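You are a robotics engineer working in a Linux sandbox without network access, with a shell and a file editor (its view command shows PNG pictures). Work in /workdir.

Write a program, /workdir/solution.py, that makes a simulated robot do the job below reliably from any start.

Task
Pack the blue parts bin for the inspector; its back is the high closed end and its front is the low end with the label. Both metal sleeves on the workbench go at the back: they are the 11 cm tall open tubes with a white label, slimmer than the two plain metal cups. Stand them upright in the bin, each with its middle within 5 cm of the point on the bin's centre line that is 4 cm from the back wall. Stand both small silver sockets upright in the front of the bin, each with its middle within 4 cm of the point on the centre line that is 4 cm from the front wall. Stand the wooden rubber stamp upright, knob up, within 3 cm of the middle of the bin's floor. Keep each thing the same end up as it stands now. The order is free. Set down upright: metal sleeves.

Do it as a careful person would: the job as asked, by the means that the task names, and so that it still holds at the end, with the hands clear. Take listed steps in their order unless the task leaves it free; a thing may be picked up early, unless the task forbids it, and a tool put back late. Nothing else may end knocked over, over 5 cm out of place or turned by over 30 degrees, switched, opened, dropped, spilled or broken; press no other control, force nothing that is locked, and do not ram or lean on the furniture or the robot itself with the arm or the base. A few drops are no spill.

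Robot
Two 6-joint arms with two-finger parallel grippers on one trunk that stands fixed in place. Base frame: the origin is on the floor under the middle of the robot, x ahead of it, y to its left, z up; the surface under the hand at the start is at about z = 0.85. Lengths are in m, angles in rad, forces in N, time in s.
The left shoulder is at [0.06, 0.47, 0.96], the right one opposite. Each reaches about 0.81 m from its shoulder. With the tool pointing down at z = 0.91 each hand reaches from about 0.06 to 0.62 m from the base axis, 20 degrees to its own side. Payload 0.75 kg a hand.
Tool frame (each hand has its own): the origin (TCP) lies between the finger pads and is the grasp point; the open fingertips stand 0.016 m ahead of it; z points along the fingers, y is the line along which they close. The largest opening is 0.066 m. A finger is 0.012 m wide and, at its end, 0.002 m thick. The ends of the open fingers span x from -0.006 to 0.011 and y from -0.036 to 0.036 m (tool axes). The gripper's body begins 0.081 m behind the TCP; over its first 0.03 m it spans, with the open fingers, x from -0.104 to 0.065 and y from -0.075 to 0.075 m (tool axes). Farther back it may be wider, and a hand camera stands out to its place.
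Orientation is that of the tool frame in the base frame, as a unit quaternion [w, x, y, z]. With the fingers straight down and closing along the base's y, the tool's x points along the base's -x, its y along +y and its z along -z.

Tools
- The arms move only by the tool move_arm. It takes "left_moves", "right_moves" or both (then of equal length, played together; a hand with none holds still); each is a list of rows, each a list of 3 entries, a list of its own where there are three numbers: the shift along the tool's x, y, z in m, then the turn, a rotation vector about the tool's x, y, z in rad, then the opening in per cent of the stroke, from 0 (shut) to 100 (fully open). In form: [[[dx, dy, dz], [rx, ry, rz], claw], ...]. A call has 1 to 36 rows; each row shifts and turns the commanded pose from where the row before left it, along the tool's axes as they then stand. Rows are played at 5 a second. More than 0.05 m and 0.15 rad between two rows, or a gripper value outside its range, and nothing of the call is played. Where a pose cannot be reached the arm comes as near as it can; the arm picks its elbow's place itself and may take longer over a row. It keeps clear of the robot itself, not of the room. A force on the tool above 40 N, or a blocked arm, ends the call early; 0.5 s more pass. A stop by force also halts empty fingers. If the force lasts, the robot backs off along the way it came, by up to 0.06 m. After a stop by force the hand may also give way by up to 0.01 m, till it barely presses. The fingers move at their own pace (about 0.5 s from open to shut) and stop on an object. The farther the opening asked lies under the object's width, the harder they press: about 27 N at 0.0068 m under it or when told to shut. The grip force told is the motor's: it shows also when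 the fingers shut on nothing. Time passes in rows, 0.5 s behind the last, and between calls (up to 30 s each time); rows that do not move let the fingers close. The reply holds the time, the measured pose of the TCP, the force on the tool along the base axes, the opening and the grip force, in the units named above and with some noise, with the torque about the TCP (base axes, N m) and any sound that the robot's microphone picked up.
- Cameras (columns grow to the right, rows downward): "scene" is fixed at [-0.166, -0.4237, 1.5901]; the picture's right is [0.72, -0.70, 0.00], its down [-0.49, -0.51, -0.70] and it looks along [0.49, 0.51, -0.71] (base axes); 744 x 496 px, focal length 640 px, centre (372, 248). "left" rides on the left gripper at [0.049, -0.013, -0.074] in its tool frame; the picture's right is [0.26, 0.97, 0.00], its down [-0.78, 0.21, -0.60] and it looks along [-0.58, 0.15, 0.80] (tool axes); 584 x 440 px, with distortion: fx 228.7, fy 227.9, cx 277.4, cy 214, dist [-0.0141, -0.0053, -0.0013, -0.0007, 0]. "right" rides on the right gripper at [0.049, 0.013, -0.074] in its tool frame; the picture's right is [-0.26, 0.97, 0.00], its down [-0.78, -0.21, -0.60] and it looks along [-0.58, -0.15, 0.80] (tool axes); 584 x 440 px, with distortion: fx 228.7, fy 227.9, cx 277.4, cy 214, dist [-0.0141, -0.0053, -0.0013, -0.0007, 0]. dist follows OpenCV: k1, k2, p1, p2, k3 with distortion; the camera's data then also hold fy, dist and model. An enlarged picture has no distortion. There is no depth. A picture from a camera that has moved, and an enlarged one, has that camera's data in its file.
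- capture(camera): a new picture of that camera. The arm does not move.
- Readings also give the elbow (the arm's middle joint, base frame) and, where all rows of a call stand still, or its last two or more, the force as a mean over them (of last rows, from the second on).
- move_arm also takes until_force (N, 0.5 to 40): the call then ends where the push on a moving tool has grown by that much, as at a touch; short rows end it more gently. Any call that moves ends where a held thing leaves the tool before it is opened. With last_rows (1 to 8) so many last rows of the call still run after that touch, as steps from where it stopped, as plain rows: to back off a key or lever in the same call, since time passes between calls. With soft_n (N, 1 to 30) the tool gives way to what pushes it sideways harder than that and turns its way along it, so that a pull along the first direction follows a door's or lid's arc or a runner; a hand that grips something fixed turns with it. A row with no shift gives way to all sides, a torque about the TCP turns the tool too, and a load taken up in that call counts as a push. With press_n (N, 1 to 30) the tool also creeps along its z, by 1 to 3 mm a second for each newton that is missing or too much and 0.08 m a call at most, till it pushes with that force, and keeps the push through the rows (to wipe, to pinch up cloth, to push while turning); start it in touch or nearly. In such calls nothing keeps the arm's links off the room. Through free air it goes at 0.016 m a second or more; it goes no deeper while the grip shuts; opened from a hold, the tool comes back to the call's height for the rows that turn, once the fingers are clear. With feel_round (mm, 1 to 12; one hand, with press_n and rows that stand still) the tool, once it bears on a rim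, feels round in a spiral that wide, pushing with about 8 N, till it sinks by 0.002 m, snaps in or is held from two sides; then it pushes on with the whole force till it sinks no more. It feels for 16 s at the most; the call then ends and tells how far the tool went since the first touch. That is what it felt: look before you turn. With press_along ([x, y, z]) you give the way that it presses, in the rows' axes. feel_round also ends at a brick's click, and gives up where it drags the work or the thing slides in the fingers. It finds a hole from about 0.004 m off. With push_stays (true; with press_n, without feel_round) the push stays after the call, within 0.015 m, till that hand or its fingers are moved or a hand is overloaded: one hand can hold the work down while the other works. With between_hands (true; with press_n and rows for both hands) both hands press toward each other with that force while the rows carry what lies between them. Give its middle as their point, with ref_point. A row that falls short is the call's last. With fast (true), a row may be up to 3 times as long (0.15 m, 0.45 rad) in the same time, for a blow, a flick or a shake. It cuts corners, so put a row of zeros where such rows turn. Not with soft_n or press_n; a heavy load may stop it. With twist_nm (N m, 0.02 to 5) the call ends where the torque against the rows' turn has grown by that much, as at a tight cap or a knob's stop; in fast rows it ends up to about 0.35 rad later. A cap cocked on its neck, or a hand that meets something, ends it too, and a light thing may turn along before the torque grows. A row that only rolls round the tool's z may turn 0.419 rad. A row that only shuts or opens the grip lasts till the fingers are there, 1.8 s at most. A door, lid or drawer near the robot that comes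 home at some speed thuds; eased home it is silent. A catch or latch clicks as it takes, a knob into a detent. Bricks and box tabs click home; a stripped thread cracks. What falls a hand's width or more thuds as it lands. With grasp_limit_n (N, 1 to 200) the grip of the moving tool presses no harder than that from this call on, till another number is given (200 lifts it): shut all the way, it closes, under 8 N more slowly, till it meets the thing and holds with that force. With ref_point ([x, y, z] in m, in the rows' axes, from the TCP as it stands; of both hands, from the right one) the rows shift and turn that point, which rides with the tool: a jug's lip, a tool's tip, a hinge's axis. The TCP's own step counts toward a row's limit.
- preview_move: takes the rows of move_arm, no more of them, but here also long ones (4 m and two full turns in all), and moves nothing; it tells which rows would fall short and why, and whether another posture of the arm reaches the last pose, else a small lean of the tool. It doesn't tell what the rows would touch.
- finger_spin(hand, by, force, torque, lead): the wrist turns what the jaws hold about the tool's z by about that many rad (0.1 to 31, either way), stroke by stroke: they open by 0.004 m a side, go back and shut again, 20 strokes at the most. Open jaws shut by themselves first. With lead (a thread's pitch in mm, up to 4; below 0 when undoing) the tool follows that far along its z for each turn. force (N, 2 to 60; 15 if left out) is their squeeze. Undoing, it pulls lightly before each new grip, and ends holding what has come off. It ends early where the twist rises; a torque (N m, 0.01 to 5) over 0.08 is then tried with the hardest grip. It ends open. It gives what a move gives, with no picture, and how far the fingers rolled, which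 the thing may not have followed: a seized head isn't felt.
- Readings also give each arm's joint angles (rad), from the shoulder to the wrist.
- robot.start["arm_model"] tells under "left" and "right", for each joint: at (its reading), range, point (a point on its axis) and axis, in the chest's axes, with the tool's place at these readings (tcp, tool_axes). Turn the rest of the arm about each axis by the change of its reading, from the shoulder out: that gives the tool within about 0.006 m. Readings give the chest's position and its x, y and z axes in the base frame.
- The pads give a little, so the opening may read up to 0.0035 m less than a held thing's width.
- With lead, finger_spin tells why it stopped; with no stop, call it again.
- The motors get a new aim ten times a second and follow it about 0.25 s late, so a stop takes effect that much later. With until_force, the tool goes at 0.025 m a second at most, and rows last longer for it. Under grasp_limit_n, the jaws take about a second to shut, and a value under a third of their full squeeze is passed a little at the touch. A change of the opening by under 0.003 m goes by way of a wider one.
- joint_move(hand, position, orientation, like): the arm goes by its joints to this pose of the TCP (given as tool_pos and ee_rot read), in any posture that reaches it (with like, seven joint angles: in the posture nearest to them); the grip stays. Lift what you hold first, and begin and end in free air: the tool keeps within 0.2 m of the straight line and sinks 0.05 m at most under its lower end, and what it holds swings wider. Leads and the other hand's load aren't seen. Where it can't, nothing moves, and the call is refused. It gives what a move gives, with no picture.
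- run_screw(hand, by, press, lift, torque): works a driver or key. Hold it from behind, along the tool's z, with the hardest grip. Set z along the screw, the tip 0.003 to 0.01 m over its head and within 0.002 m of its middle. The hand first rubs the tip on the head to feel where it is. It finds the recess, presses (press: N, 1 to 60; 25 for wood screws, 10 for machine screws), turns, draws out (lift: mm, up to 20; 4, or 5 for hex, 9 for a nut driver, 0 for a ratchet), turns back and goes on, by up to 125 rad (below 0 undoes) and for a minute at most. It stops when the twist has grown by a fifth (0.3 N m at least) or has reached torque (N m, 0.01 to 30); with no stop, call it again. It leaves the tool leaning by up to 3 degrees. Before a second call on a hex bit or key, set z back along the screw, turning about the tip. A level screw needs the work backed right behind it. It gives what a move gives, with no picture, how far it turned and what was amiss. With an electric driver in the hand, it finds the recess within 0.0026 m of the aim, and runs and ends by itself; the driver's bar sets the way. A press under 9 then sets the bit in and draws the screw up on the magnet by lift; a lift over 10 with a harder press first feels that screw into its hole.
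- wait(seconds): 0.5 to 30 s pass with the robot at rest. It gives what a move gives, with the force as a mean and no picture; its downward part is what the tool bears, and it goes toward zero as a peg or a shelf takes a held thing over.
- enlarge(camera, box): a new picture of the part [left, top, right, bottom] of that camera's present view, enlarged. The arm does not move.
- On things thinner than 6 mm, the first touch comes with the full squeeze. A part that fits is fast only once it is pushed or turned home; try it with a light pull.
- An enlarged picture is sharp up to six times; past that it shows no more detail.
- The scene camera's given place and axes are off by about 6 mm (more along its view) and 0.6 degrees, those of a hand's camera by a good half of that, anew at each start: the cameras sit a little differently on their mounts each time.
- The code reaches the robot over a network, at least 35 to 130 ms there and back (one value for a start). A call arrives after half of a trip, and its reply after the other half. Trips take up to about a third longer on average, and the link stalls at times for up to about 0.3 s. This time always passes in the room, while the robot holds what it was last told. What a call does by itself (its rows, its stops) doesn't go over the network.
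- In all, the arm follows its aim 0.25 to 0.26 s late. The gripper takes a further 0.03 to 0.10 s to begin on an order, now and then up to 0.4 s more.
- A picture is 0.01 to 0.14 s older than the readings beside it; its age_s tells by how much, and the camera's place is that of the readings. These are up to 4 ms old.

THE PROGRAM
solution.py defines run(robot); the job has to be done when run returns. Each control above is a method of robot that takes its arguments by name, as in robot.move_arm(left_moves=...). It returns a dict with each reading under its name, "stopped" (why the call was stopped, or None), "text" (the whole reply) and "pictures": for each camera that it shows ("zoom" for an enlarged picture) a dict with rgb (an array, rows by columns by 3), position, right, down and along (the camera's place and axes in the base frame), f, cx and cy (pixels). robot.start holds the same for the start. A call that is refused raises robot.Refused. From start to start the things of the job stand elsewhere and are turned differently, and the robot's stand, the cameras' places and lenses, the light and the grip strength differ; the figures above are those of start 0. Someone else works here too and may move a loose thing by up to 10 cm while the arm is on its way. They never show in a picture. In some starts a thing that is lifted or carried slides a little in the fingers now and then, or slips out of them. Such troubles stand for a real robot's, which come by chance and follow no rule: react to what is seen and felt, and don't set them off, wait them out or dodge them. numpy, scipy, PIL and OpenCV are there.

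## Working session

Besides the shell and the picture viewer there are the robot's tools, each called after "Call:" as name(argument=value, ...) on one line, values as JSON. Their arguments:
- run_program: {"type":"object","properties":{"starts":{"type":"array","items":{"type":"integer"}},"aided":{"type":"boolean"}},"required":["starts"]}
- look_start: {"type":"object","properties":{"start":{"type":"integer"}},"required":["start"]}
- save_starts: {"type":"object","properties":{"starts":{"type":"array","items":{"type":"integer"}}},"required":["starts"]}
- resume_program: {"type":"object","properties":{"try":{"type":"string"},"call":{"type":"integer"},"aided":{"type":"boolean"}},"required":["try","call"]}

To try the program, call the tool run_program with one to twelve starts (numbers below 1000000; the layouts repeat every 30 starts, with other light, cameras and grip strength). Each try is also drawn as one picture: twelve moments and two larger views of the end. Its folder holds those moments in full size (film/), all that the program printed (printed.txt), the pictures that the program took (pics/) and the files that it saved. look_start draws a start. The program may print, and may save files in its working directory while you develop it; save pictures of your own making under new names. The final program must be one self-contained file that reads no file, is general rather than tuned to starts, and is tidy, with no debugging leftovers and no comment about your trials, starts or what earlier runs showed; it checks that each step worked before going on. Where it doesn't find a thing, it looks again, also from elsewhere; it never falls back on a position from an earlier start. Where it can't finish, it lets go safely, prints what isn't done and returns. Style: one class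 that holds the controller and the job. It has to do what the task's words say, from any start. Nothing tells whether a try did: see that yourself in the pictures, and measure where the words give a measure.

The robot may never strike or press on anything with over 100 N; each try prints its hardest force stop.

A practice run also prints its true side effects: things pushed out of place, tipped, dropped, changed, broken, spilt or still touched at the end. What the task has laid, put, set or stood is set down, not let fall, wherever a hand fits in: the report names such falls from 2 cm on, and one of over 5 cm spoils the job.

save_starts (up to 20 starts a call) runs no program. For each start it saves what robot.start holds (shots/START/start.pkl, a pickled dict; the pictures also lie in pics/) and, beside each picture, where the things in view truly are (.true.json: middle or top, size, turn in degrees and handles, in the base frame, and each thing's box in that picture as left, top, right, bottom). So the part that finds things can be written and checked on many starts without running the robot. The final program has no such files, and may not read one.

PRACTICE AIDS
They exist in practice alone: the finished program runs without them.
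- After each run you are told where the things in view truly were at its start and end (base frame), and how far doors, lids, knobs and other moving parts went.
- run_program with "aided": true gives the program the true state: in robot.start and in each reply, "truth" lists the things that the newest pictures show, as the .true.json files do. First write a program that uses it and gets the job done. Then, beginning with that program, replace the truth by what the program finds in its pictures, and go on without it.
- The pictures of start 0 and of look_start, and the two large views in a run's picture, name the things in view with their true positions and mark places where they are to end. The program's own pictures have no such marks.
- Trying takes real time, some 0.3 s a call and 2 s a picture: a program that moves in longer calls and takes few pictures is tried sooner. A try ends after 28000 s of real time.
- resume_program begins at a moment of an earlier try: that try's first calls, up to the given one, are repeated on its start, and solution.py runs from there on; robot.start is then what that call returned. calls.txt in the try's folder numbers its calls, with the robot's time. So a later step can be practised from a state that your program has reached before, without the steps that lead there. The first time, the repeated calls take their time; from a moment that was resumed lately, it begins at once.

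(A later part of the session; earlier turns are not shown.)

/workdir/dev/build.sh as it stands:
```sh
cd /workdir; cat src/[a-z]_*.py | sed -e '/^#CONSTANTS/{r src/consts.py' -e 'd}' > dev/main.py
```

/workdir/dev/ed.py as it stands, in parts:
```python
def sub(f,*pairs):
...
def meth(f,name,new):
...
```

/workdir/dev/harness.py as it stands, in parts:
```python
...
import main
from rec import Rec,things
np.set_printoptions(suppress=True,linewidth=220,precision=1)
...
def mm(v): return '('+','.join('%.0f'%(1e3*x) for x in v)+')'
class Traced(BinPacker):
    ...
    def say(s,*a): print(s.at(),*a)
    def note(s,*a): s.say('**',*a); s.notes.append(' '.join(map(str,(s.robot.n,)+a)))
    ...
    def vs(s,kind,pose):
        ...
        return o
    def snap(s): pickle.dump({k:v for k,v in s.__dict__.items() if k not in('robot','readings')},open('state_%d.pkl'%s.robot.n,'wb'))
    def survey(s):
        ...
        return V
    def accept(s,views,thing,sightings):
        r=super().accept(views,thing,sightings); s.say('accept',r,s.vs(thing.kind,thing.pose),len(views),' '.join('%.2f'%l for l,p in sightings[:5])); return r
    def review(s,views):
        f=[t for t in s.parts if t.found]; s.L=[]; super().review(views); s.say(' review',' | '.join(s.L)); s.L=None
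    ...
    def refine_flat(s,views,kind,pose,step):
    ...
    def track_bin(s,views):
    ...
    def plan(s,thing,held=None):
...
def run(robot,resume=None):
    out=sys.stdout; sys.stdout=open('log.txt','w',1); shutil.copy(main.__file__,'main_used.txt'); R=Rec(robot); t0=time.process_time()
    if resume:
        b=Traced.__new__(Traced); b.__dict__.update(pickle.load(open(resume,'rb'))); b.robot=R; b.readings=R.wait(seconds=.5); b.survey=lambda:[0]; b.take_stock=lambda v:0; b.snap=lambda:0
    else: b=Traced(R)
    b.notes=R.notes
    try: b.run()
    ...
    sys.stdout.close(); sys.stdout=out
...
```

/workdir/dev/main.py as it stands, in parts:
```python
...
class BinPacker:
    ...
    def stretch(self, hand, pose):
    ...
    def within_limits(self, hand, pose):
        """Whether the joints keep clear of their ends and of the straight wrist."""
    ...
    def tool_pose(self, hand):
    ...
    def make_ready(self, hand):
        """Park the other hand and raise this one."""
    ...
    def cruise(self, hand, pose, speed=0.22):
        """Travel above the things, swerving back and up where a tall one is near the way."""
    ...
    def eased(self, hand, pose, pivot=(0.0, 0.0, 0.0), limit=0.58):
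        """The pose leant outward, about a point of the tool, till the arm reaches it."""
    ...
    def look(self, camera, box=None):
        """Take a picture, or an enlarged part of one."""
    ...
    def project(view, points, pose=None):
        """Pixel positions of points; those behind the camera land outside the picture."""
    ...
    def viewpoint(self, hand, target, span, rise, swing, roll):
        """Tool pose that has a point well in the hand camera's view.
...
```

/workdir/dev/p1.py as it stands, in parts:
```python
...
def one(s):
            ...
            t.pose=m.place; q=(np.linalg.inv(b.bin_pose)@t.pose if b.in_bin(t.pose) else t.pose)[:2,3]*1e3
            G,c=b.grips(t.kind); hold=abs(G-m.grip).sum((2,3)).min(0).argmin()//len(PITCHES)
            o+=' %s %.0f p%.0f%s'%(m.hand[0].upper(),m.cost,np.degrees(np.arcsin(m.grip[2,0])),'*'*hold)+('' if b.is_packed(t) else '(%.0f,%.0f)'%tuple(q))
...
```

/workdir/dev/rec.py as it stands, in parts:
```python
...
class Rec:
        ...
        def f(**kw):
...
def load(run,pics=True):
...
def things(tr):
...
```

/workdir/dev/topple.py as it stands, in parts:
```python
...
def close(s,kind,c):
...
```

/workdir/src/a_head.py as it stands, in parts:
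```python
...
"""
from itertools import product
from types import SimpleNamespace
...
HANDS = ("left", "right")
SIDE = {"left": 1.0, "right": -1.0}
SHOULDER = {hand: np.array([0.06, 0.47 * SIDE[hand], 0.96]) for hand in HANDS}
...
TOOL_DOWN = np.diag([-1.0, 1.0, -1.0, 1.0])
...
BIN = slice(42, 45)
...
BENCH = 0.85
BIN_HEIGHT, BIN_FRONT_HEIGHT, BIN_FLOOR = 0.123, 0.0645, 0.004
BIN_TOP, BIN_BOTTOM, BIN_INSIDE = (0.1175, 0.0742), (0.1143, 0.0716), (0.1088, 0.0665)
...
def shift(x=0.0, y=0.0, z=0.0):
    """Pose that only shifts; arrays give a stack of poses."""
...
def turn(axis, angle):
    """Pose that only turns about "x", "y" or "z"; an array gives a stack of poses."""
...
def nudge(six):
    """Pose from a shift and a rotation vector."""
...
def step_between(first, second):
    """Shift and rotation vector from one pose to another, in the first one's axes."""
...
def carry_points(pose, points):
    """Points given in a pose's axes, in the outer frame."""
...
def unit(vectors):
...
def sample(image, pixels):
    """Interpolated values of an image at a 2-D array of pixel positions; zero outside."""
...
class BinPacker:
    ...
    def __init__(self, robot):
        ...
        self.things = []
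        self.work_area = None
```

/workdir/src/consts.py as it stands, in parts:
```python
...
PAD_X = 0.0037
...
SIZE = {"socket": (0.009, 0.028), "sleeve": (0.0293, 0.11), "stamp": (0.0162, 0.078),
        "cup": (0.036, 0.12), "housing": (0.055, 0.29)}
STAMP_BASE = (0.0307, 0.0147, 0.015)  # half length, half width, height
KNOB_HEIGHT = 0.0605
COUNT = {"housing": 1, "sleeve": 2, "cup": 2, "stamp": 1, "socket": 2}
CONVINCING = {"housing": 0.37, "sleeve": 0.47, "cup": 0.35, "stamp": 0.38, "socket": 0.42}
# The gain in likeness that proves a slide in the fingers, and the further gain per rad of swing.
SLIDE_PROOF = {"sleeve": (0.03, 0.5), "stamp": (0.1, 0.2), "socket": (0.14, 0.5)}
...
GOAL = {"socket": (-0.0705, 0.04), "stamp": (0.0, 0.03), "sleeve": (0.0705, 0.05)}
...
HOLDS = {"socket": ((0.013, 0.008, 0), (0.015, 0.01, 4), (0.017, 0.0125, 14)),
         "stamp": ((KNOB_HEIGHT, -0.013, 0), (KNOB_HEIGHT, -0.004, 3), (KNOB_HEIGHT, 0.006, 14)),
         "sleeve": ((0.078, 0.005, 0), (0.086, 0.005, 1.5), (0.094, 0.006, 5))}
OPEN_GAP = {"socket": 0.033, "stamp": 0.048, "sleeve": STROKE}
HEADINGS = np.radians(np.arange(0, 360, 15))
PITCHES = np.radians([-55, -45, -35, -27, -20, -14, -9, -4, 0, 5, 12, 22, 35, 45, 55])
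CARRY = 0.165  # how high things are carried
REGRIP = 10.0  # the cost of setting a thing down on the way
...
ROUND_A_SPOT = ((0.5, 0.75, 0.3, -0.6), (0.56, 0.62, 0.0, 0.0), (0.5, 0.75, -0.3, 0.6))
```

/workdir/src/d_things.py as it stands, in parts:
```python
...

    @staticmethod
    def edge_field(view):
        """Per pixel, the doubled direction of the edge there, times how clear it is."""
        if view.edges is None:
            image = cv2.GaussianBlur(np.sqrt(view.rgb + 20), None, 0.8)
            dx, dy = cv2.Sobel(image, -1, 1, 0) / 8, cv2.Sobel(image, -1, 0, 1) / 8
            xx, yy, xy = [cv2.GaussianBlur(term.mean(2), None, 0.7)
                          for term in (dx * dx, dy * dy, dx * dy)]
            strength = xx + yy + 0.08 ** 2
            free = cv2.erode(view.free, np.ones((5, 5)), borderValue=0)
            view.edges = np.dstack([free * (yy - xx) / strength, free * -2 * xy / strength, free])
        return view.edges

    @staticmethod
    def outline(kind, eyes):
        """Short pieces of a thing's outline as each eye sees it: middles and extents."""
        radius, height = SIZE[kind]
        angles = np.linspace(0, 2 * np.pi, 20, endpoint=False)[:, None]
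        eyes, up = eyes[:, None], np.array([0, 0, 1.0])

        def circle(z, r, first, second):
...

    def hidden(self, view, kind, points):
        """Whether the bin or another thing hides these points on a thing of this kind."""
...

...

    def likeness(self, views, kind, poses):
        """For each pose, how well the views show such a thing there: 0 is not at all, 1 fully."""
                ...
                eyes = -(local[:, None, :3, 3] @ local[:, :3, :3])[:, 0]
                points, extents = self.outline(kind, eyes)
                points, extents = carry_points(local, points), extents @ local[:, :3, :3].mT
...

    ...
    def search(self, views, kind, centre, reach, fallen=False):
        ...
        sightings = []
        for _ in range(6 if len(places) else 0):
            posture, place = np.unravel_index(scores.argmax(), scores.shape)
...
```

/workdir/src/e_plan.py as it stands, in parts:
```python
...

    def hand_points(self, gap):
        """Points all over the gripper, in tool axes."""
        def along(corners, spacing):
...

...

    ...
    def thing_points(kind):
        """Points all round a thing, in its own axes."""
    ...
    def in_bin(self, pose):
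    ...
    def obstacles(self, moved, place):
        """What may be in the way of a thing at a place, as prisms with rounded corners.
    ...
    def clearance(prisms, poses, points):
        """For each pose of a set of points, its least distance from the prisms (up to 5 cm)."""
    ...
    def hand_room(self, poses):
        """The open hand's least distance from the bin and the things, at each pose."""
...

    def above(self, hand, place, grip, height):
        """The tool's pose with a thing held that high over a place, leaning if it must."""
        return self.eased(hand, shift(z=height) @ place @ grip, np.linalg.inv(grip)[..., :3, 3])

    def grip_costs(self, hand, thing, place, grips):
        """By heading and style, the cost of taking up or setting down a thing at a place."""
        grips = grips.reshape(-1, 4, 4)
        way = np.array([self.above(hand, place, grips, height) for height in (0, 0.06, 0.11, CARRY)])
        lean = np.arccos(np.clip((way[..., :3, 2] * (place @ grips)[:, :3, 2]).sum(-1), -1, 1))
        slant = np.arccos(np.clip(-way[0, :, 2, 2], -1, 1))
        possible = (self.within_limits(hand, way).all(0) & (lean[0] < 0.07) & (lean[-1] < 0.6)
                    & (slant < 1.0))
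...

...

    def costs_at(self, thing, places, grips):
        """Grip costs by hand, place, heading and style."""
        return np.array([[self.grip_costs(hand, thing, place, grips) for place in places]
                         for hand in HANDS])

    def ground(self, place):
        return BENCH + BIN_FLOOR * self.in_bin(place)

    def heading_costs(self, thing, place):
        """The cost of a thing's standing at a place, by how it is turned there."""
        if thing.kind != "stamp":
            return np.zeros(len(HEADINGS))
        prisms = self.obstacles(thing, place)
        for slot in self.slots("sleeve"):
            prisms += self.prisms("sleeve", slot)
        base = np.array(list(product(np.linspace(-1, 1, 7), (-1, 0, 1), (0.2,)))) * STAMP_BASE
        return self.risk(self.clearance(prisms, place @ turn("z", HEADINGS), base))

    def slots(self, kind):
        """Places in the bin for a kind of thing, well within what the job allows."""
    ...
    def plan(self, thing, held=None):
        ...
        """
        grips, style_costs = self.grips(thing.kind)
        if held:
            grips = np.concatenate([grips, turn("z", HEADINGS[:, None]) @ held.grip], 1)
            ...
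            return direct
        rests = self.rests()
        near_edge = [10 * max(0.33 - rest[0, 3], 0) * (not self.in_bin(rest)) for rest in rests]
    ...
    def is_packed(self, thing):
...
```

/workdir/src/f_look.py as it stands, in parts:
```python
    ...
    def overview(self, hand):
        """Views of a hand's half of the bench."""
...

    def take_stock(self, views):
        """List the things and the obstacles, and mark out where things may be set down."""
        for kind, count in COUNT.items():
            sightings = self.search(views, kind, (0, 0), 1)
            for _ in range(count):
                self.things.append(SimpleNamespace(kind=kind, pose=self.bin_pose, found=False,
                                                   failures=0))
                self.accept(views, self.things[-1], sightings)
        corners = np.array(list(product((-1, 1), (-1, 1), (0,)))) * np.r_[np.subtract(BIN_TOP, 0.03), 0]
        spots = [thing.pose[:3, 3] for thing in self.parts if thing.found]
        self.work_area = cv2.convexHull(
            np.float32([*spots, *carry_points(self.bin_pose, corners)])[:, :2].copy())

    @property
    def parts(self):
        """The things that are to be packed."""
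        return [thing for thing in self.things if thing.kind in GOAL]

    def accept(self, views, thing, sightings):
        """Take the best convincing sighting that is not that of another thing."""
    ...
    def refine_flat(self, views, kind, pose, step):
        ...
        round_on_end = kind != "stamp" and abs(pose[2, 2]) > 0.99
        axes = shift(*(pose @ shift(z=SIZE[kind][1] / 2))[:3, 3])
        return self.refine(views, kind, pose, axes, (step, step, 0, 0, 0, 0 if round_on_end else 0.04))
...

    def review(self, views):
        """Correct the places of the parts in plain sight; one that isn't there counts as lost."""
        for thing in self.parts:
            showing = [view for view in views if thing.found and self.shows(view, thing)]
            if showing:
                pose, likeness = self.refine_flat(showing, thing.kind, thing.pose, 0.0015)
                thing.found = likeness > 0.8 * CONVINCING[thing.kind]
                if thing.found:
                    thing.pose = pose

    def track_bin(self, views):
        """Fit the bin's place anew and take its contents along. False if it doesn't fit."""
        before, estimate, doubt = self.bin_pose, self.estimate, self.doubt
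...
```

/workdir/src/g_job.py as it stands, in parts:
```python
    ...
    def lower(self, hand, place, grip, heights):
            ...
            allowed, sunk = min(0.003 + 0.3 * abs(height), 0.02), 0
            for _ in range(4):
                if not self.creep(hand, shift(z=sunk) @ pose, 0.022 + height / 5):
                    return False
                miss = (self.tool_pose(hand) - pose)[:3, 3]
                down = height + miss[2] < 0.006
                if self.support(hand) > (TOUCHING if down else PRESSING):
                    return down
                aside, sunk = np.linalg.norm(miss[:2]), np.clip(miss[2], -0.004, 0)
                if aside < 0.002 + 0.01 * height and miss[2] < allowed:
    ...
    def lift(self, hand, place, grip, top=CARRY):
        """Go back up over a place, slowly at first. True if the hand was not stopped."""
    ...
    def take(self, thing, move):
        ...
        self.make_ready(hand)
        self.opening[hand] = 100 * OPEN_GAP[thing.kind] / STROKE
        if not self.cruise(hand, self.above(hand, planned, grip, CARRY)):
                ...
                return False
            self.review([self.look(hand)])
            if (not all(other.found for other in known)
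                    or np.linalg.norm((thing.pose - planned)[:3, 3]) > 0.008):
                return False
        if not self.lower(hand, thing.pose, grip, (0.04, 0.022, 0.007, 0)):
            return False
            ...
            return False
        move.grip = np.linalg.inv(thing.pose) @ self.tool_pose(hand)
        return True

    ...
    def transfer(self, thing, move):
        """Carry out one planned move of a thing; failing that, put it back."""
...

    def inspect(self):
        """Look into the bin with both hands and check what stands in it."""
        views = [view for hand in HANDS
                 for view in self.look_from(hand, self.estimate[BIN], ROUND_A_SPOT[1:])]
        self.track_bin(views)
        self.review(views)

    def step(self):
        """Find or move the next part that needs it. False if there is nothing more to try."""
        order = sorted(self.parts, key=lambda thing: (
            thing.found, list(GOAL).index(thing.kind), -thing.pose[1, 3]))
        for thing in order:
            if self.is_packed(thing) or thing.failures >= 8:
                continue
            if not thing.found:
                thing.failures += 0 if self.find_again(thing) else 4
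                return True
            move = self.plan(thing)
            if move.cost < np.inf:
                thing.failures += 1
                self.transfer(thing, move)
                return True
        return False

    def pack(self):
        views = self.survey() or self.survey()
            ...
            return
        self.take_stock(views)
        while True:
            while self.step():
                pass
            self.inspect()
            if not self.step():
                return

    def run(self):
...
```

```bash
cd /workdir/dev && python - <<'E'
from ed import *
sub('consts.py','''PITCHES = np.radians([-55, -45, -35, -27, -20, -14, -9, -4, 0, 5, 12, 22, 35, 45, 55])
''','''PITCHES = np.radians([-55, -45, -35, -27, -20, -14, -9, -4, 0, 3, 7, 13, 22, 35, 45, 55])
RIGHTING_PITCHES = np.radians([-110, -90, -70, -50, -40, 40, 50, 70, 90, 110])
''','''KNOB_HEIGHT = 0.0605
''','''KNOB_HEIGHT = 0.0605
LABEL_EDGES, LABEL_ARC = (0.07, 0.09), 1.1  # heights on a sleeve, and the angle round it
GROOVE, HEX_CORNER, SQUARE_CORNER = 0.01, 0.0076, 0.0067  # a socket's: a height and two radii
''')
sub('d_things.py','''    def hidden(self, view, kind, points):''','''    @staticmethod
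    def marks(kind, eyes):
        """Like `outline`, for what tells a thing's ends apart: a label, or a groove and holes."""
        radius, height = SIZE[kind]
        if kind == "sleeve":
            rings = [(radius, z, np.linspace(0, LABEL_ARC, 9), 0) for z in LABEL_EDGES]
        else:
            rings = [(r, z, np.linspace(0, 2 * np.pi, sides + 1), facing) for r, z, sides, facing in
                     ((radius, GROOVE, 16, 0), (HEX_CORNER, height, 6, 1), (SQUARE_CORNER, 0, 4, -1))]
        pieces = []
        for (r, z, angles, facing), part in product(rings, (0.2, 0.5, 0.8)):
            corners = np.c_[r * np.cos(angles), r * np.sin(angles), np.full(len(angles), z)]
            sides = np.diff(corners, axis=0)
            points = corners[:-1] + part * sides
            normals = (0, 0, facing) if facing else unit(points * [1, 1, 0])
            seen = (unit(eyes[:, None] - points) * normals).sum(-1, keepdims=True) > 0.25
            pieces.append(np.broadcast_arrays(points, seen * sides / 3))
        return [np.concatenate(column, 1) for column in zip(*pieces)]

    def hidden(self, view, kind, points):''',
'''    def likeness(self, views, kind, poses):''','''    def likeness(self, views, kind, poses, lines=None):''','points, extents = self.outline(kind, eyes)','points, extents = (lines or self.outline)(kind, eyes)',
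'''    @staticmethod
    def postures(''','''    @staticmethod
    def middle(kind, pose):
        return pose[:3, 3] + pose[:3, 2] * SIZE[kind][1] / 2

    @staticmethod
    def end_for_end(kind):
        """The move, in a thing's own axes, that swaps its ends."""
        return shift(z=SIZE[kind][1]) @ turn("y", np.pi)

    @staticmethod
    def postures(''','for _ in range(6 if len(places) else 0):','for _ in range(min(len(places) // 60, 20 if fallen else 6)):')
meth('e_plan.py','risk','''
    @staticmethod
    def risk(clearance):
        """The cost of coming this close to something."""
        cost = np.minimum((0.008 / np.maximum(clearance, 0.001)) ** 2, np.maximum(40 - 12000 * clearance, 16))
        return np.where(clearance > 0.0005, cost, np.inf)
''')
meth('e_plan.py','grips','''
    def grips(self, kind, fallen):
        """Tool poses in a thing's frame, by heading and style, and each style's own cost.

        A fallen thing may also be held from the side or from its foot, a socket by its ends.
        """
        pitches = np.r_[PITCHES, RIGHTING_PITCHES] if fallen else PITCHES
        styles = [(shift(z=height) @ TOOL_DOWN @ turn("y", pitch) @ shift(-PAD_X, 0, -depth), cost)
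                  for (height, depth, cost), pitch in product(HOLDS[kind], pitches)]
        if fallen and kind != "stamp":
            styles += [(self.end_for_end(kind) @ pose, cost) for pose, cost in styles if pose[2, 2] > -0.85]
        if fallen and kind == "socket":
            across = shift(z=SIZE[kind][1] / 2) @ turn("x", np.radians([-90, 90]))
            styles += [(pose @ shift(-PAD_X, 0, -0.011), 5) for pose in across]
        poses, costs = map(np.array, zip(*styles))
        return turn("z", HEADINGS[:, None]) @ poses, costs

    @staticmethod
    def open_gap(kind, grip):
        """How far the fingers open around a thing: wider for a grip by its ends."""
        return OPEN_GAP[kind] + 0.01 * abs(grip[..., 2, 1]).round()
''')
meth('e_plan.py','above','''
    def above(self, hand, place, grip, height):
        """The tool's pose with a thing held that high over a place, leaning if it must.

        The lowest part of the way runs square to the line along which the fingers close.
        """
        pose = shift(z=height) @ place @ grip
        slope = pose[..., 2:3, 1]
        pose[..., :2, 3] -= pose[..., :2, 1] * slope / (1 - slope ** 2) * min(height, 0.04)
        return self.eased(hand, pose, np.linalg.inv(grip)[..., :3, 3])
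''')
meth('e_plan.py','grip_costs','''
    def grip_costs(self, hand, thing, place, grips, gap):
        """For each grip, the cost of taking up or setting down a thing at a place."""
        way = np.array([self.above(hand, place, grips, height) for height in (0, 0.06, 0.11, CARRY)])
        lean = np.arccos(np.clip((way[..., :3, 2] * (place @ grips)[:, :3, 2]).sum(-1), -1, 1))
        slant = np.arccos(np.clip(-way[0, :, 2, 2], -1, 1))
        sideways = abs((place @ grips)[:, 2, 1])
        possible = self.within_limits(hand, way).all(0) & (lean[0] < 0.07) & (lean[-1] < 0.6)
        costs = np.where(possible, 0, np.inf)
        costs += (lean[0] / 0.03) ** 2 + (lean[2] / 0.2) ** 2 + (slant / 0.7) ** 2 + (sideways / 0.25) ** 2
        costs += (np.maximum(self.stretch(hand, way[0]) - 0.55, 0) / 0.03) ** 2

        body = self.thing_points(thing.kind)
        prisms, points = self.obstacles(thing, place), self.hand_points(gap)
        heights = way[0, :, 2, :3] @ points.T + way[0, :, 2, 3:] - self.ground(place)
        room = heights[:, points[:, 2] < -0.01].min(1) - 0.004
        costs += np.minimum(heights.min(1) / 0.001 - 1, 0) ** 2 + np.where(heights.min(1) < -0.004, np.inf, 0)
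        for level, poses in enumerate(way[:3]):
            some = possible & (room > 0.0005) & ((lean[level] + sideways > 0.01) | (level == 0))
            around = self.clearance(prisms, poses[some] @ np.linalg.inv(grips[some]), body)
            if place is thing.pose:
                around += 0.004 if level else 1
            room[some] = np.minimum.reduce(
                [room[some], around, self.clearance(prisms, poses[some], points)])
        return costs + self.risk(room)
''')
meth('e_plan.py','costs_at','''
    def costs_at(self, thing, places, grips):
        """Grip costs by hand, place, heading and style."""
        costs = np.full((len(HANDS), len(places), *grips.shape[:2]), np.inf)
        gaps = self.open_gap(thing.kind, grips)
        for (arm, hand), (number, place), gap in product(enumerate(HANDS), enumerate(places), np.unique(gaps)):
            poses = place @ grips
            some = ((gaps == gap) & (poses[..., 2, 2] < -0.53) & (abs(poses[..., 2, 1]) < 0.55)
                    & (self.stretch(hand, poses) < 0.6))
            if some.any():
                costs[arm, number][some] = self.grip_costs(hand, thing, place, grips[some], gap)
        return costs
''')
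meth('e_plan.py','heading_costs','''
    def heading_costs(self, thing, place):
        """The cost of a thing's resting at a place, by how it is turned about its axis."""
        if thing.kind != "stamp":
            return np.zeros(len(HEADINGS))
        prisms, poses = self.obstacles(thing, place), place @ turn("z", HEADINGS)
        for slot in self.slots("sleeve"):
            prisms += self.prisms("sleeve", slot)
        base = np.array(list(product(np.linspace(-1, 1, 7), (-1, 0, 1), (0.2,)))) * STAMP_BASE
        return self.risk(self.clearance(prisms, poses, base) * (abs(poses[:, 2, 0]) < 0.1))
''')
meth('e_plan.py','rests','''
    def rests(self, kind, fallen):
        """Places to stand a thing for a while, in the bin and among the things, or to lay it."""
        grid = np.array(list(product(np.arange(0.15, 0.6, 0.03), np.arange(-0.48, 0.49, 0.03))))
        bench = [shift(x, y, BENCH) for x, y in grid if not self.in_bin(shift(x, y))
                 and cv2.pointPolygonTest(self.work_area, (x, y), True) > -0.005]
        floor = [self.bin_pose @ shift(x, y, BIN_FLOOR)
                 for x, y in product(np.arange(-2, 4) * 0.02, np.arange(-2, 3) * 0.014)]
        lying = [place @ turn("z", heading) @ self.postures(kind, True)[0]
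                 for place, heading in product(bench[::3], HEADINGS[::2])]
        return bench + floor + (lying if fallen else [])
''')
sub('e_plan.py','''        grips, style_costs = self.grips(thing.kind)
''','''        fallen = (held.place if held else thing.pose)[2, 2] < 0.9
        grips, style_costs = self.grips(thing.kind, fallen)
''','rests = self.rests()','rests = self.rests(thing.kind, fallen)',
'''    def hand_points(self, gap):''','''    @cache
    def hand_points(self, gap):''')
sub('a_head.py','from itertools import product','from functools import cache\nfrom itertools import product','        self.work_area = None\n','        self.first_views = []\n        self.work_area = None\n')

# looking
meth('f_look.py','look_from','''
    def look_from(self, hand, spot, stations, zoom=1):
        """Views of a spot on the bench from those stations at which the empty hand is safe.

        With `zoom`, each view has an enlarged one of the spot with it.
        """
        self.make_ready(hand)
        self.opening[hand] = 100.0
        target, views = np.r_[spot[:2], BENCH + 0.04], []
        for span, rise, swing, roll in stations:
            pose = self.viewpoint(hand, target, span, rise, swing, roll * SIDE[hand])
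            if self.within_limits(hand, pose) and self.hand_room(pose[None]) > 0.025:
                self.cruise(hand, pose)
                view = self.look(hand)
                if zoom > 1:
                    size = np.array(view.free.shape[::-1])
                    half = size / zoom / 2
                    centre = np.clip(self.project(view, target), half, size - half)
                    view.enlarged = self.look(hand, np.r_[centre - half, centre + half])
                views.append(view)
        return views
''')
meth('f_look.py','take_stock','''
    def take_stock(self, views):
        """List the things and the obstacles, and mark out where things may be set down."""
        self.first_views = views
        for kind, count in COUNT.items():
            sightings = self.search(views, kind, (0, 0), 1)
            for _ in range(count):
                thing = SimpleNamespace(kind=kind, pose=self.bin_pose, found=False, ends_known=True,
                                        searches=0, moves=0)
                self.things.append(thing)
                for likeness, pose in sightings:
                    if likeness > CONVINCING[kind] and self.may_be(thing, views, likeness, pose):
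                        thing.pose, thing.found = pose, True
                        break
        corners = np.array(list(product((-1, 1), (-1, 1), (0,)))) * np.r_[np.subtract(BIN_TOP, 0.03), 0]
        spots = [thing.pose[:3, 3] for thing in self.parts if thing.found]
        self.work_area = cv2.convexHull(
            np.float32([*spots, *carry_points(self.bin_pose, corners)])[:, :2].copy())
''')
meth('f_look.py','accept','''
    def may_be(self, thing, views, likeness, pose):
        """Whether a sighting can be of this thing, and is not of the bin or of another thing."""
        radius, height = SIZE[thing.kind]
        core = np.outer(np.linspace(0.25, 0.75, 5) * height, (0, 0, 1))
        if self.clearance(self.obstacles(thing, pose), pose[None], core) < 0.3 * radius:
            return False
        return thing.kind != "sleeve" or self.refine_flat(views, "cup", pose, 0.004)[1] < likeness
''')
sub('f_look.py','axes = shift(*(pose @ shift(z=SIZE[kind][1] / 2))[:3, 3])','axes = shift(*self.middle(kind, pose))')
meth('f_look.py','shows','''
    def shows(self, view, kind, pose):
        """Whether a view has a thing at this pose near and in plain sight."""
        points = carry_points(pose, self.thing_points(kind) * (0.8, 0.8, 1))
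        plain = (sample(view.free, self.project(view, points)[None])[0] > 0.99) & ~self.hidden(view, kind, points)
        return plain.mean() > 0.72 and np.linalg.norm(points.mean(0) - view.pose[:3, 3]) < 0.45
''')
meth('f_look.py','review','''
    def review(self, views):
        """Check the parts in plain sight: one that isn't there is lost, one close by is measured."""
        for thing in self.parts:
            showing = [view for view in views if thing.found and self.shows(view, thing.kind, thing.pose)]
            if showing:
                aside = min(np.linalg.norm((view.pose - thing.pose)[:2, 3]) for view in showing)
                pose, likeness = self.refine_flat(showing, thing.kind, thing.pose, 0.0015 + 0.005 * aside)
                thing.found = likeness > 0.85 * CONVINCING[thing.kind]
                if thing.found and aside < 0.17:
                    thing.pose = pose
''')
meth('f_look.py','find_again','''
    def hands_by_distance(self, spot):
        return sorted(HANDS, key=lambda hand: np.linalg.norm(SHOULDER[hand][:2] - spot[:2]))

    def sightings(self, views, thing, spot, reach):
        """Poses near a spot at which a part may stand or lie, the likeliest first.

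        Nothing lay at first, so what looked like a lying thing even then counts for less.
        """
        found = self.search(views, thing.kind, spot, reach)
        for likeness, pose in self.search(views, thing.kind, spot, reach, fallen=True):
            before = self.likeness(self.first_views, thing.kind, pose[None])[0]
            found.append((likeness - max(before - 0.15, 0), pose))
        return [pose for likeness, pose in sorted(found, key=lambda sighting: -sighting[0])
                if likeness > 0.7 * CONVINCING[thing.kind] and self.may_be(thing, views, likeness, pose)]

    def close_fits(self, views, kind, pose):
        """A thing fitted to each enlarged view that shows it: the view, the pose, the likeness."""
        return [(view.enlarged, *self.refine_flat([view.enlarged], kind, pose, 0.002))
                for view in views if self.shows(view.enlarged, kind, pose)]

    def tell_ends(self, kind, fits):
        """By how much the marks speak for a thing's fitted poses, against those end for end."""
        if kind == "stamp":
            return 1.0
        spins = turn("z", np.radians(np.arange(0, 360, 5)))
        ways = np.concatenate([spins, self.end_for_end(kind) @ spins])
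        scores = np.mean([self.likeness([view], kind, pose @ ways, self.marks) for view, pose, _ in fits], 0)
        return scores[:len(spins)].max() - scores[len(spins):].max()

    def examine(self, thing, spot):
        """Look closely whether a part is at a spot, and which way round. True if it is there.

        Where no mark shows, its top is taken to point as before, or away from where it fell.
        """
        views, fits = [], []
        for hand in self.hands_by_distance(spot):
            if len(fits) < 2:
                views += self.look_from(hand, spot, ROUND_A_SPOT, zoom=3)
                options = [(pose, self.close_fits(views, thing.kind, pose))
                           for pose in self.sightings(views, thing, spot, 1.7 * SIZE[thing.kind][0])]
                pose, fits = max(options, default=(None, []),
                                 key=lambda option: sum(fit[2] - CLOSE_PROOF for fit in option[1]))
        if sum(fit[2] - CLOSE_PROOF for fit in fits) <= 0:
            return False
        verdict = self.tell_ends(thing.kind, fits)
        marked = abs(verdict) > MARK_PROOF
        if not marked:
            verdict = pose[:3, 2] @ (thing.pose[:3, 2] + 3 * (self.middle(thing.kind, pose) - thing.pose[:3, 3]) * (1, 1, 0))
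        thing.ends_known = marked or (thing.ends_known and pose[2, 2] > 0.9)
        thing.pose, thing.found = pose if verdict > 0 else pose @ self.end_for_end(thing.kind), True
        return True

    def find_again(self, thing):
        """Look for a lost part: around its last place with each hand, then all over."""
        spot = self.middle(thing.kind, thing.pose)
        hands = self.hands_by_distance(spot)
        views, examined = [], []
        for hand, reach in zip(hands + hands[::-1], (0.17, 0.3, 0, 1)):
            views += self.look_from(hand, spot, ROUND_A_SPOT) if 0 < reach < 1 else self.overview(hand)
            self.review(views)
            for pose in self.sightings(views, thing, spot, reach)[:3]:
                middle = self.middle(thing.kind, pose)
                if all(np.linalg.norm(middle - other) > SIZE[thing.kind][0] for other in examined):
                    if self.examine(thing, middle):
                        return True
                    examined.append(middle)
        return False
''')
# job
s=open('../src/g_job.py').read().replace('OPEN_GAP[thing.kind]','self.open_gap(thing.kind, move.grip)'); open('../src/g_job.py','w').write(s)
sub('g_job.py','''        move.grip = np.linalg.inv(thing.pose) @ self.tool_pose(hand)
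''','''        off = step_between(thing.pose @ grip, self.tool_pose(hand))
        move.grip = grip @ nudge(off * (1, 0, 1, 0, 1, 0))  # the pads have put the rest right
''','''        self.review([self.look(hand)])
        self.lift(hand, move.place, move.grip)
''','''        self.review([self.look(hand)])
        self.lift(hand, move.place, move.grip)
        if not thing.ends_known:
            self.examine(thing, self.middle(thing.kind, thing.pose))
''')
meth('g_job.py','inspect','''
    def inspect(self):
        """Look into the bin with both hands and check what stands in it."""
        views = [view for hand in HANDS
                 for view in self.look_from(hand, self.estimate[BIN], ROUND_A_SPOT[1:], zoom=2.4)]
        self.track_bin(views)
        self.review(views)
        for thing in self.parts:
            fits = self.close_fits(views, thing.kind, thing.pose)
            thing.found &= sum(fit[2] - CLOSE_PROOF for fit in fits) >= 0
''')
meth('g_job.py','step','''
    def step(self):
        """Find or move the next part that needs it. False if there is nothing more to try."""
        order = sorted(self.parts, key=lambda thing: (
            thing.searches, thing.found, list(GOAL).index(thing.kind), -thing.pose[1, 3]))
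        for thing in order:
            if self.is_packed(thing) or thing.searches >= 3 or thing.moves >= 12:
                continue
            if not thing.found:
                thing.searches += not self.find_again(thing)
                return True
            move = self.plan(thing)
            if move.cost < np.inf:
                thing.moves += 1
                self.transfer(thing, move)
                return True
        return False
''')
sub('g_job.py','''        while True:
            while self.step():
                pass
            self.inspect()
            if not self.step():
                return
''','''        for _ in range(4):
            for _ in range(40):
                if not self.step():
                    break
            self.inspect()
            if not self.step():
                return
''')
sub('consts.py','''# The gain in likeness''','''CLOSE_PROOF, MARK_PROOF = 0.52, 0.15  # in enlarged views: of a thing, and of which end is which
# The gain in likeness''')
sub('dev/p1.py',"G,c=b.grips(t.kind);","G,c=b.grips(t.kind,False);")
sub('dev/harness.py','''    def accept(s,views,thing,sightings):
        r=super().accept(views,thing,sightings); s.say('accept',r,s.vs(thing.kind,thing.pose),len(views),' '.join('%.2f'%l for l,p in sightings[:5])); return r
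''','''    def take_stock(s,views):
        super().take_stock(views); s.say('stock',' | '.join(s.vs(t.kind,t.pose) if t.found else t.kind+' MISSING' for t in s.things))
        for t in s.things:
            if not t.found: s.note('not in stock',t.kind)
        pickle.dump([SimpleNamespace(**{**vars(v),'rgb':v.rgb.astype(np.uint8),'free':v.free.astype(np.uint8),'edges':None}) for v in views],open('first.pkl','wb'))
    def search(s,views,kind,centre,reach,fallen=False):
        r=super().search(views,kind,centre,reach,fallen); s.say('  search',kind,fallen,len(views),'%.2f'%reach,' '.join('%.2f%s'%(l,mm(s.middle(kind,p)[:2])) for l,p in r[:5])); return r
    def close_fits(s,views,kind,pose):
        r=super().close_fits(views,kind,pose); s.say('  close',s.vs(kind,pose),' '.join('%.2f'%f[2] for f in r)); return r
    def tell_ends(s,kind,fits):
        r=super().tell_ends(kind,fits); s.say('  ends %.2f'%r); return r
    def examine(s,thing,spot):
        r=super().examine(thing,spot); (s.say if r else s.note)(' examine',r,mm(spot),s.vs(thing.kind,thing.pose) if r else '',thing.ends_known); return r
''',"('robot','readings')","('robot','readings','first_views')",
"b.readings=R.wait(seconds=.5);","b.first_views=first_views(os.path.dirname(resume)); b.readings=R.wait(seconds=.5);","from rec import Rec,things","from rec import Rec,things,first_views")
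open('rec.py','a').write('''def first_views(run):
    V=pickle.load(open(run+'/first.pkl','rb'))
    for v in V: v.rgb=v.rgb.astype(np.float32); v.free=v.free.astype(np.float32)
    return V
''')
E
cd .. && sh dev/build.sh && cat > dev/t29.py <<'E'
from off import *
X=pickle.load(open('/tmp/close.pkl','rb'))
for o in X:
    b=o.b; fits=[(v,p,0) for v,p in zip(o.zooms,o.poses)]; kind=o.kind
    spins = turn("z", np.radians(np.arange(0, 360, 5))); ways = np.concatenate([spins, b.end_for_end(kind) @ spins])
    sc=np.array([b.likeness([v],kind,p@ways,b.marks) for v,p,_ in fits]).reshape(len(fits),2,-1)
    print(o.name,kind,'stand' if o.early else 'LYING','%.2f'%b.tell_ends(kind,fits),np.round(sc.mean(0).max(1)*100),np.round(sc.max(2)*100).astype(int).tolist())
E
python dev/t29.py; df -h /workdir | tail -1; du -sh runs
```

```text
015_start0:48 socket stand 0.49 [74. 26.] [[81, 11], [71, 51], [73, 26]]
015_start0:58 socket stand 0.33 [65. 31.] [[49, 34], [80, 31]]
015_start0:64 sleeve stand 0.00 [0. 0.] [[0, 0], [0, 0]]
015_start0:71 sleeve stand 0.30 [34.  4.] [[23, 10], [9, 0], [74, 9]]
015_start0:162 sleeve LYING -0.53 [ 1. 54.] [[3, 64], [1, 26], [3, 72]]
015_start0:175 socket LYING -0.04 [ 9. 13.] [[1, -6], [-12, 11], [39, 34]]
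015_start1:48 socket stand 0.50 [75. 26.] [[84, 27], [61, 45], [83, 10]]
015_start1:58 socket stand 0.28 [59. 30.] [[47, 37], [70, 29]]
015_start1:64 sleeve stand 0.00 [0. 0.] [[0, 0], [0, 0], [0, 0]]
015_start1:74 sleeve stand -0.01 [4. 4.] [[11, 9], [0, 0], [4, 7]]
015_start1:160 sleeve LYING -0.03 [1. 3.] [[2, 21], [0, 0], [0, 0]]
015_start1:173 socket LYING 0.08 [ -3. -11.] [[-6, 0], [-2, -19], [0, -14]]
015_start5:48 socket stand 0.47 [71. 24.] [[78, 29], [67, 33], [67, 18]]
015_start5:58 socket stand 0.39 [63. 24.] [[53, 34], [74, 24]]
015_start5:64 sleeve stand 0.00 [0. 0.] [[0, 0], [0, 0], [0, 0]]
015_start5:74 sleeve stand -0.00 [5. 6.] [[5, 10], [6, 3], [8, 11]]
015_start5:178 socket LYING 0.27 [47. 21.] [[40, 24], [56, 26], [47, 18]]
015_start6:48 socket stand 0.57 [67. 10.] [[63, 14], [82, 14], [55, 22]]
015_start6:58 socket stand 0.40 [64. 23.] [[50, 30], [78, 24]]
015_start6:64 sleeve stand 0.00 [0. 0.] [[0, 0], [0, 0]]
015_start6:71 sleeve stand 0.18 [25.  7.] [[29, 8], [31, 1], [18, 19]]
015_start6:163 sleeve LYING 0.56 [57.  2.] [[47, 3], [65, 2], [63, 3]]
015_start6:178 socket LYING 0.53 [  3. -50.] [[-6, -49], [10, -49], [7, -51]]
015_start6:188 socket LYING 0.33 [-28. -61.] [[-43, -68], [-13, -54]]
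/dev/vda        252G  4.0G   78G   5% /
1.3G	runs
```

```bash
cd /workdir && ls && ls src dev && wc -l src/* dev/main.py && cat solution.py
```

```text
dev
pics
runs
shots
solution.py
src
start0
dev:
X.pkl
__pycache__
a.jpg
a.png
b.jpg
base.py
binfit.py
build.sh
cam.py
ctl.py
ed.py
harness.py
inhand.py
jfit.py
jl.py
lay.py
lg.sh
m0.jpg
m1.jpg
m2.jpg
m3.jpg
m4.jpg
main.py
mont.py
off.py
p1.py
phys.py
rec.py
rv.py
slide.py
summ.py
t1.py
t10.py
t11.py
t12.py
t13.py
t14.py
t15.py
t16.py
t17.py
t18.py
t2.py
t20.py
t21.py
t22.py
t23.py
t24.py
t25.py
t26.py
t27.py
t28.py
t29.py
t3.py
t4.py
t5.py
t6.py
t7.py
t8.py
t9.py
topple.py
v1.py

src:
a_head.py
b_motion.py
c_pictures.py
consts.py
d_things.py
e_plan.py
f_look.py
g_job.py
z_tail.py
   116 src/a_head.py
   181 src/b_motion.py
   281 src/c_pictures.py
    55 src/consts.py
   184 src/d_things.py
   250 src/e_plan.py
   191 src/f_look.py
   208 src/g_job.py
     4 src/z_tail.py
  1469 dev/main.py
  2939 total
import sys; sys.path.insert(0,'/workdir/dev')
from topple import run
```

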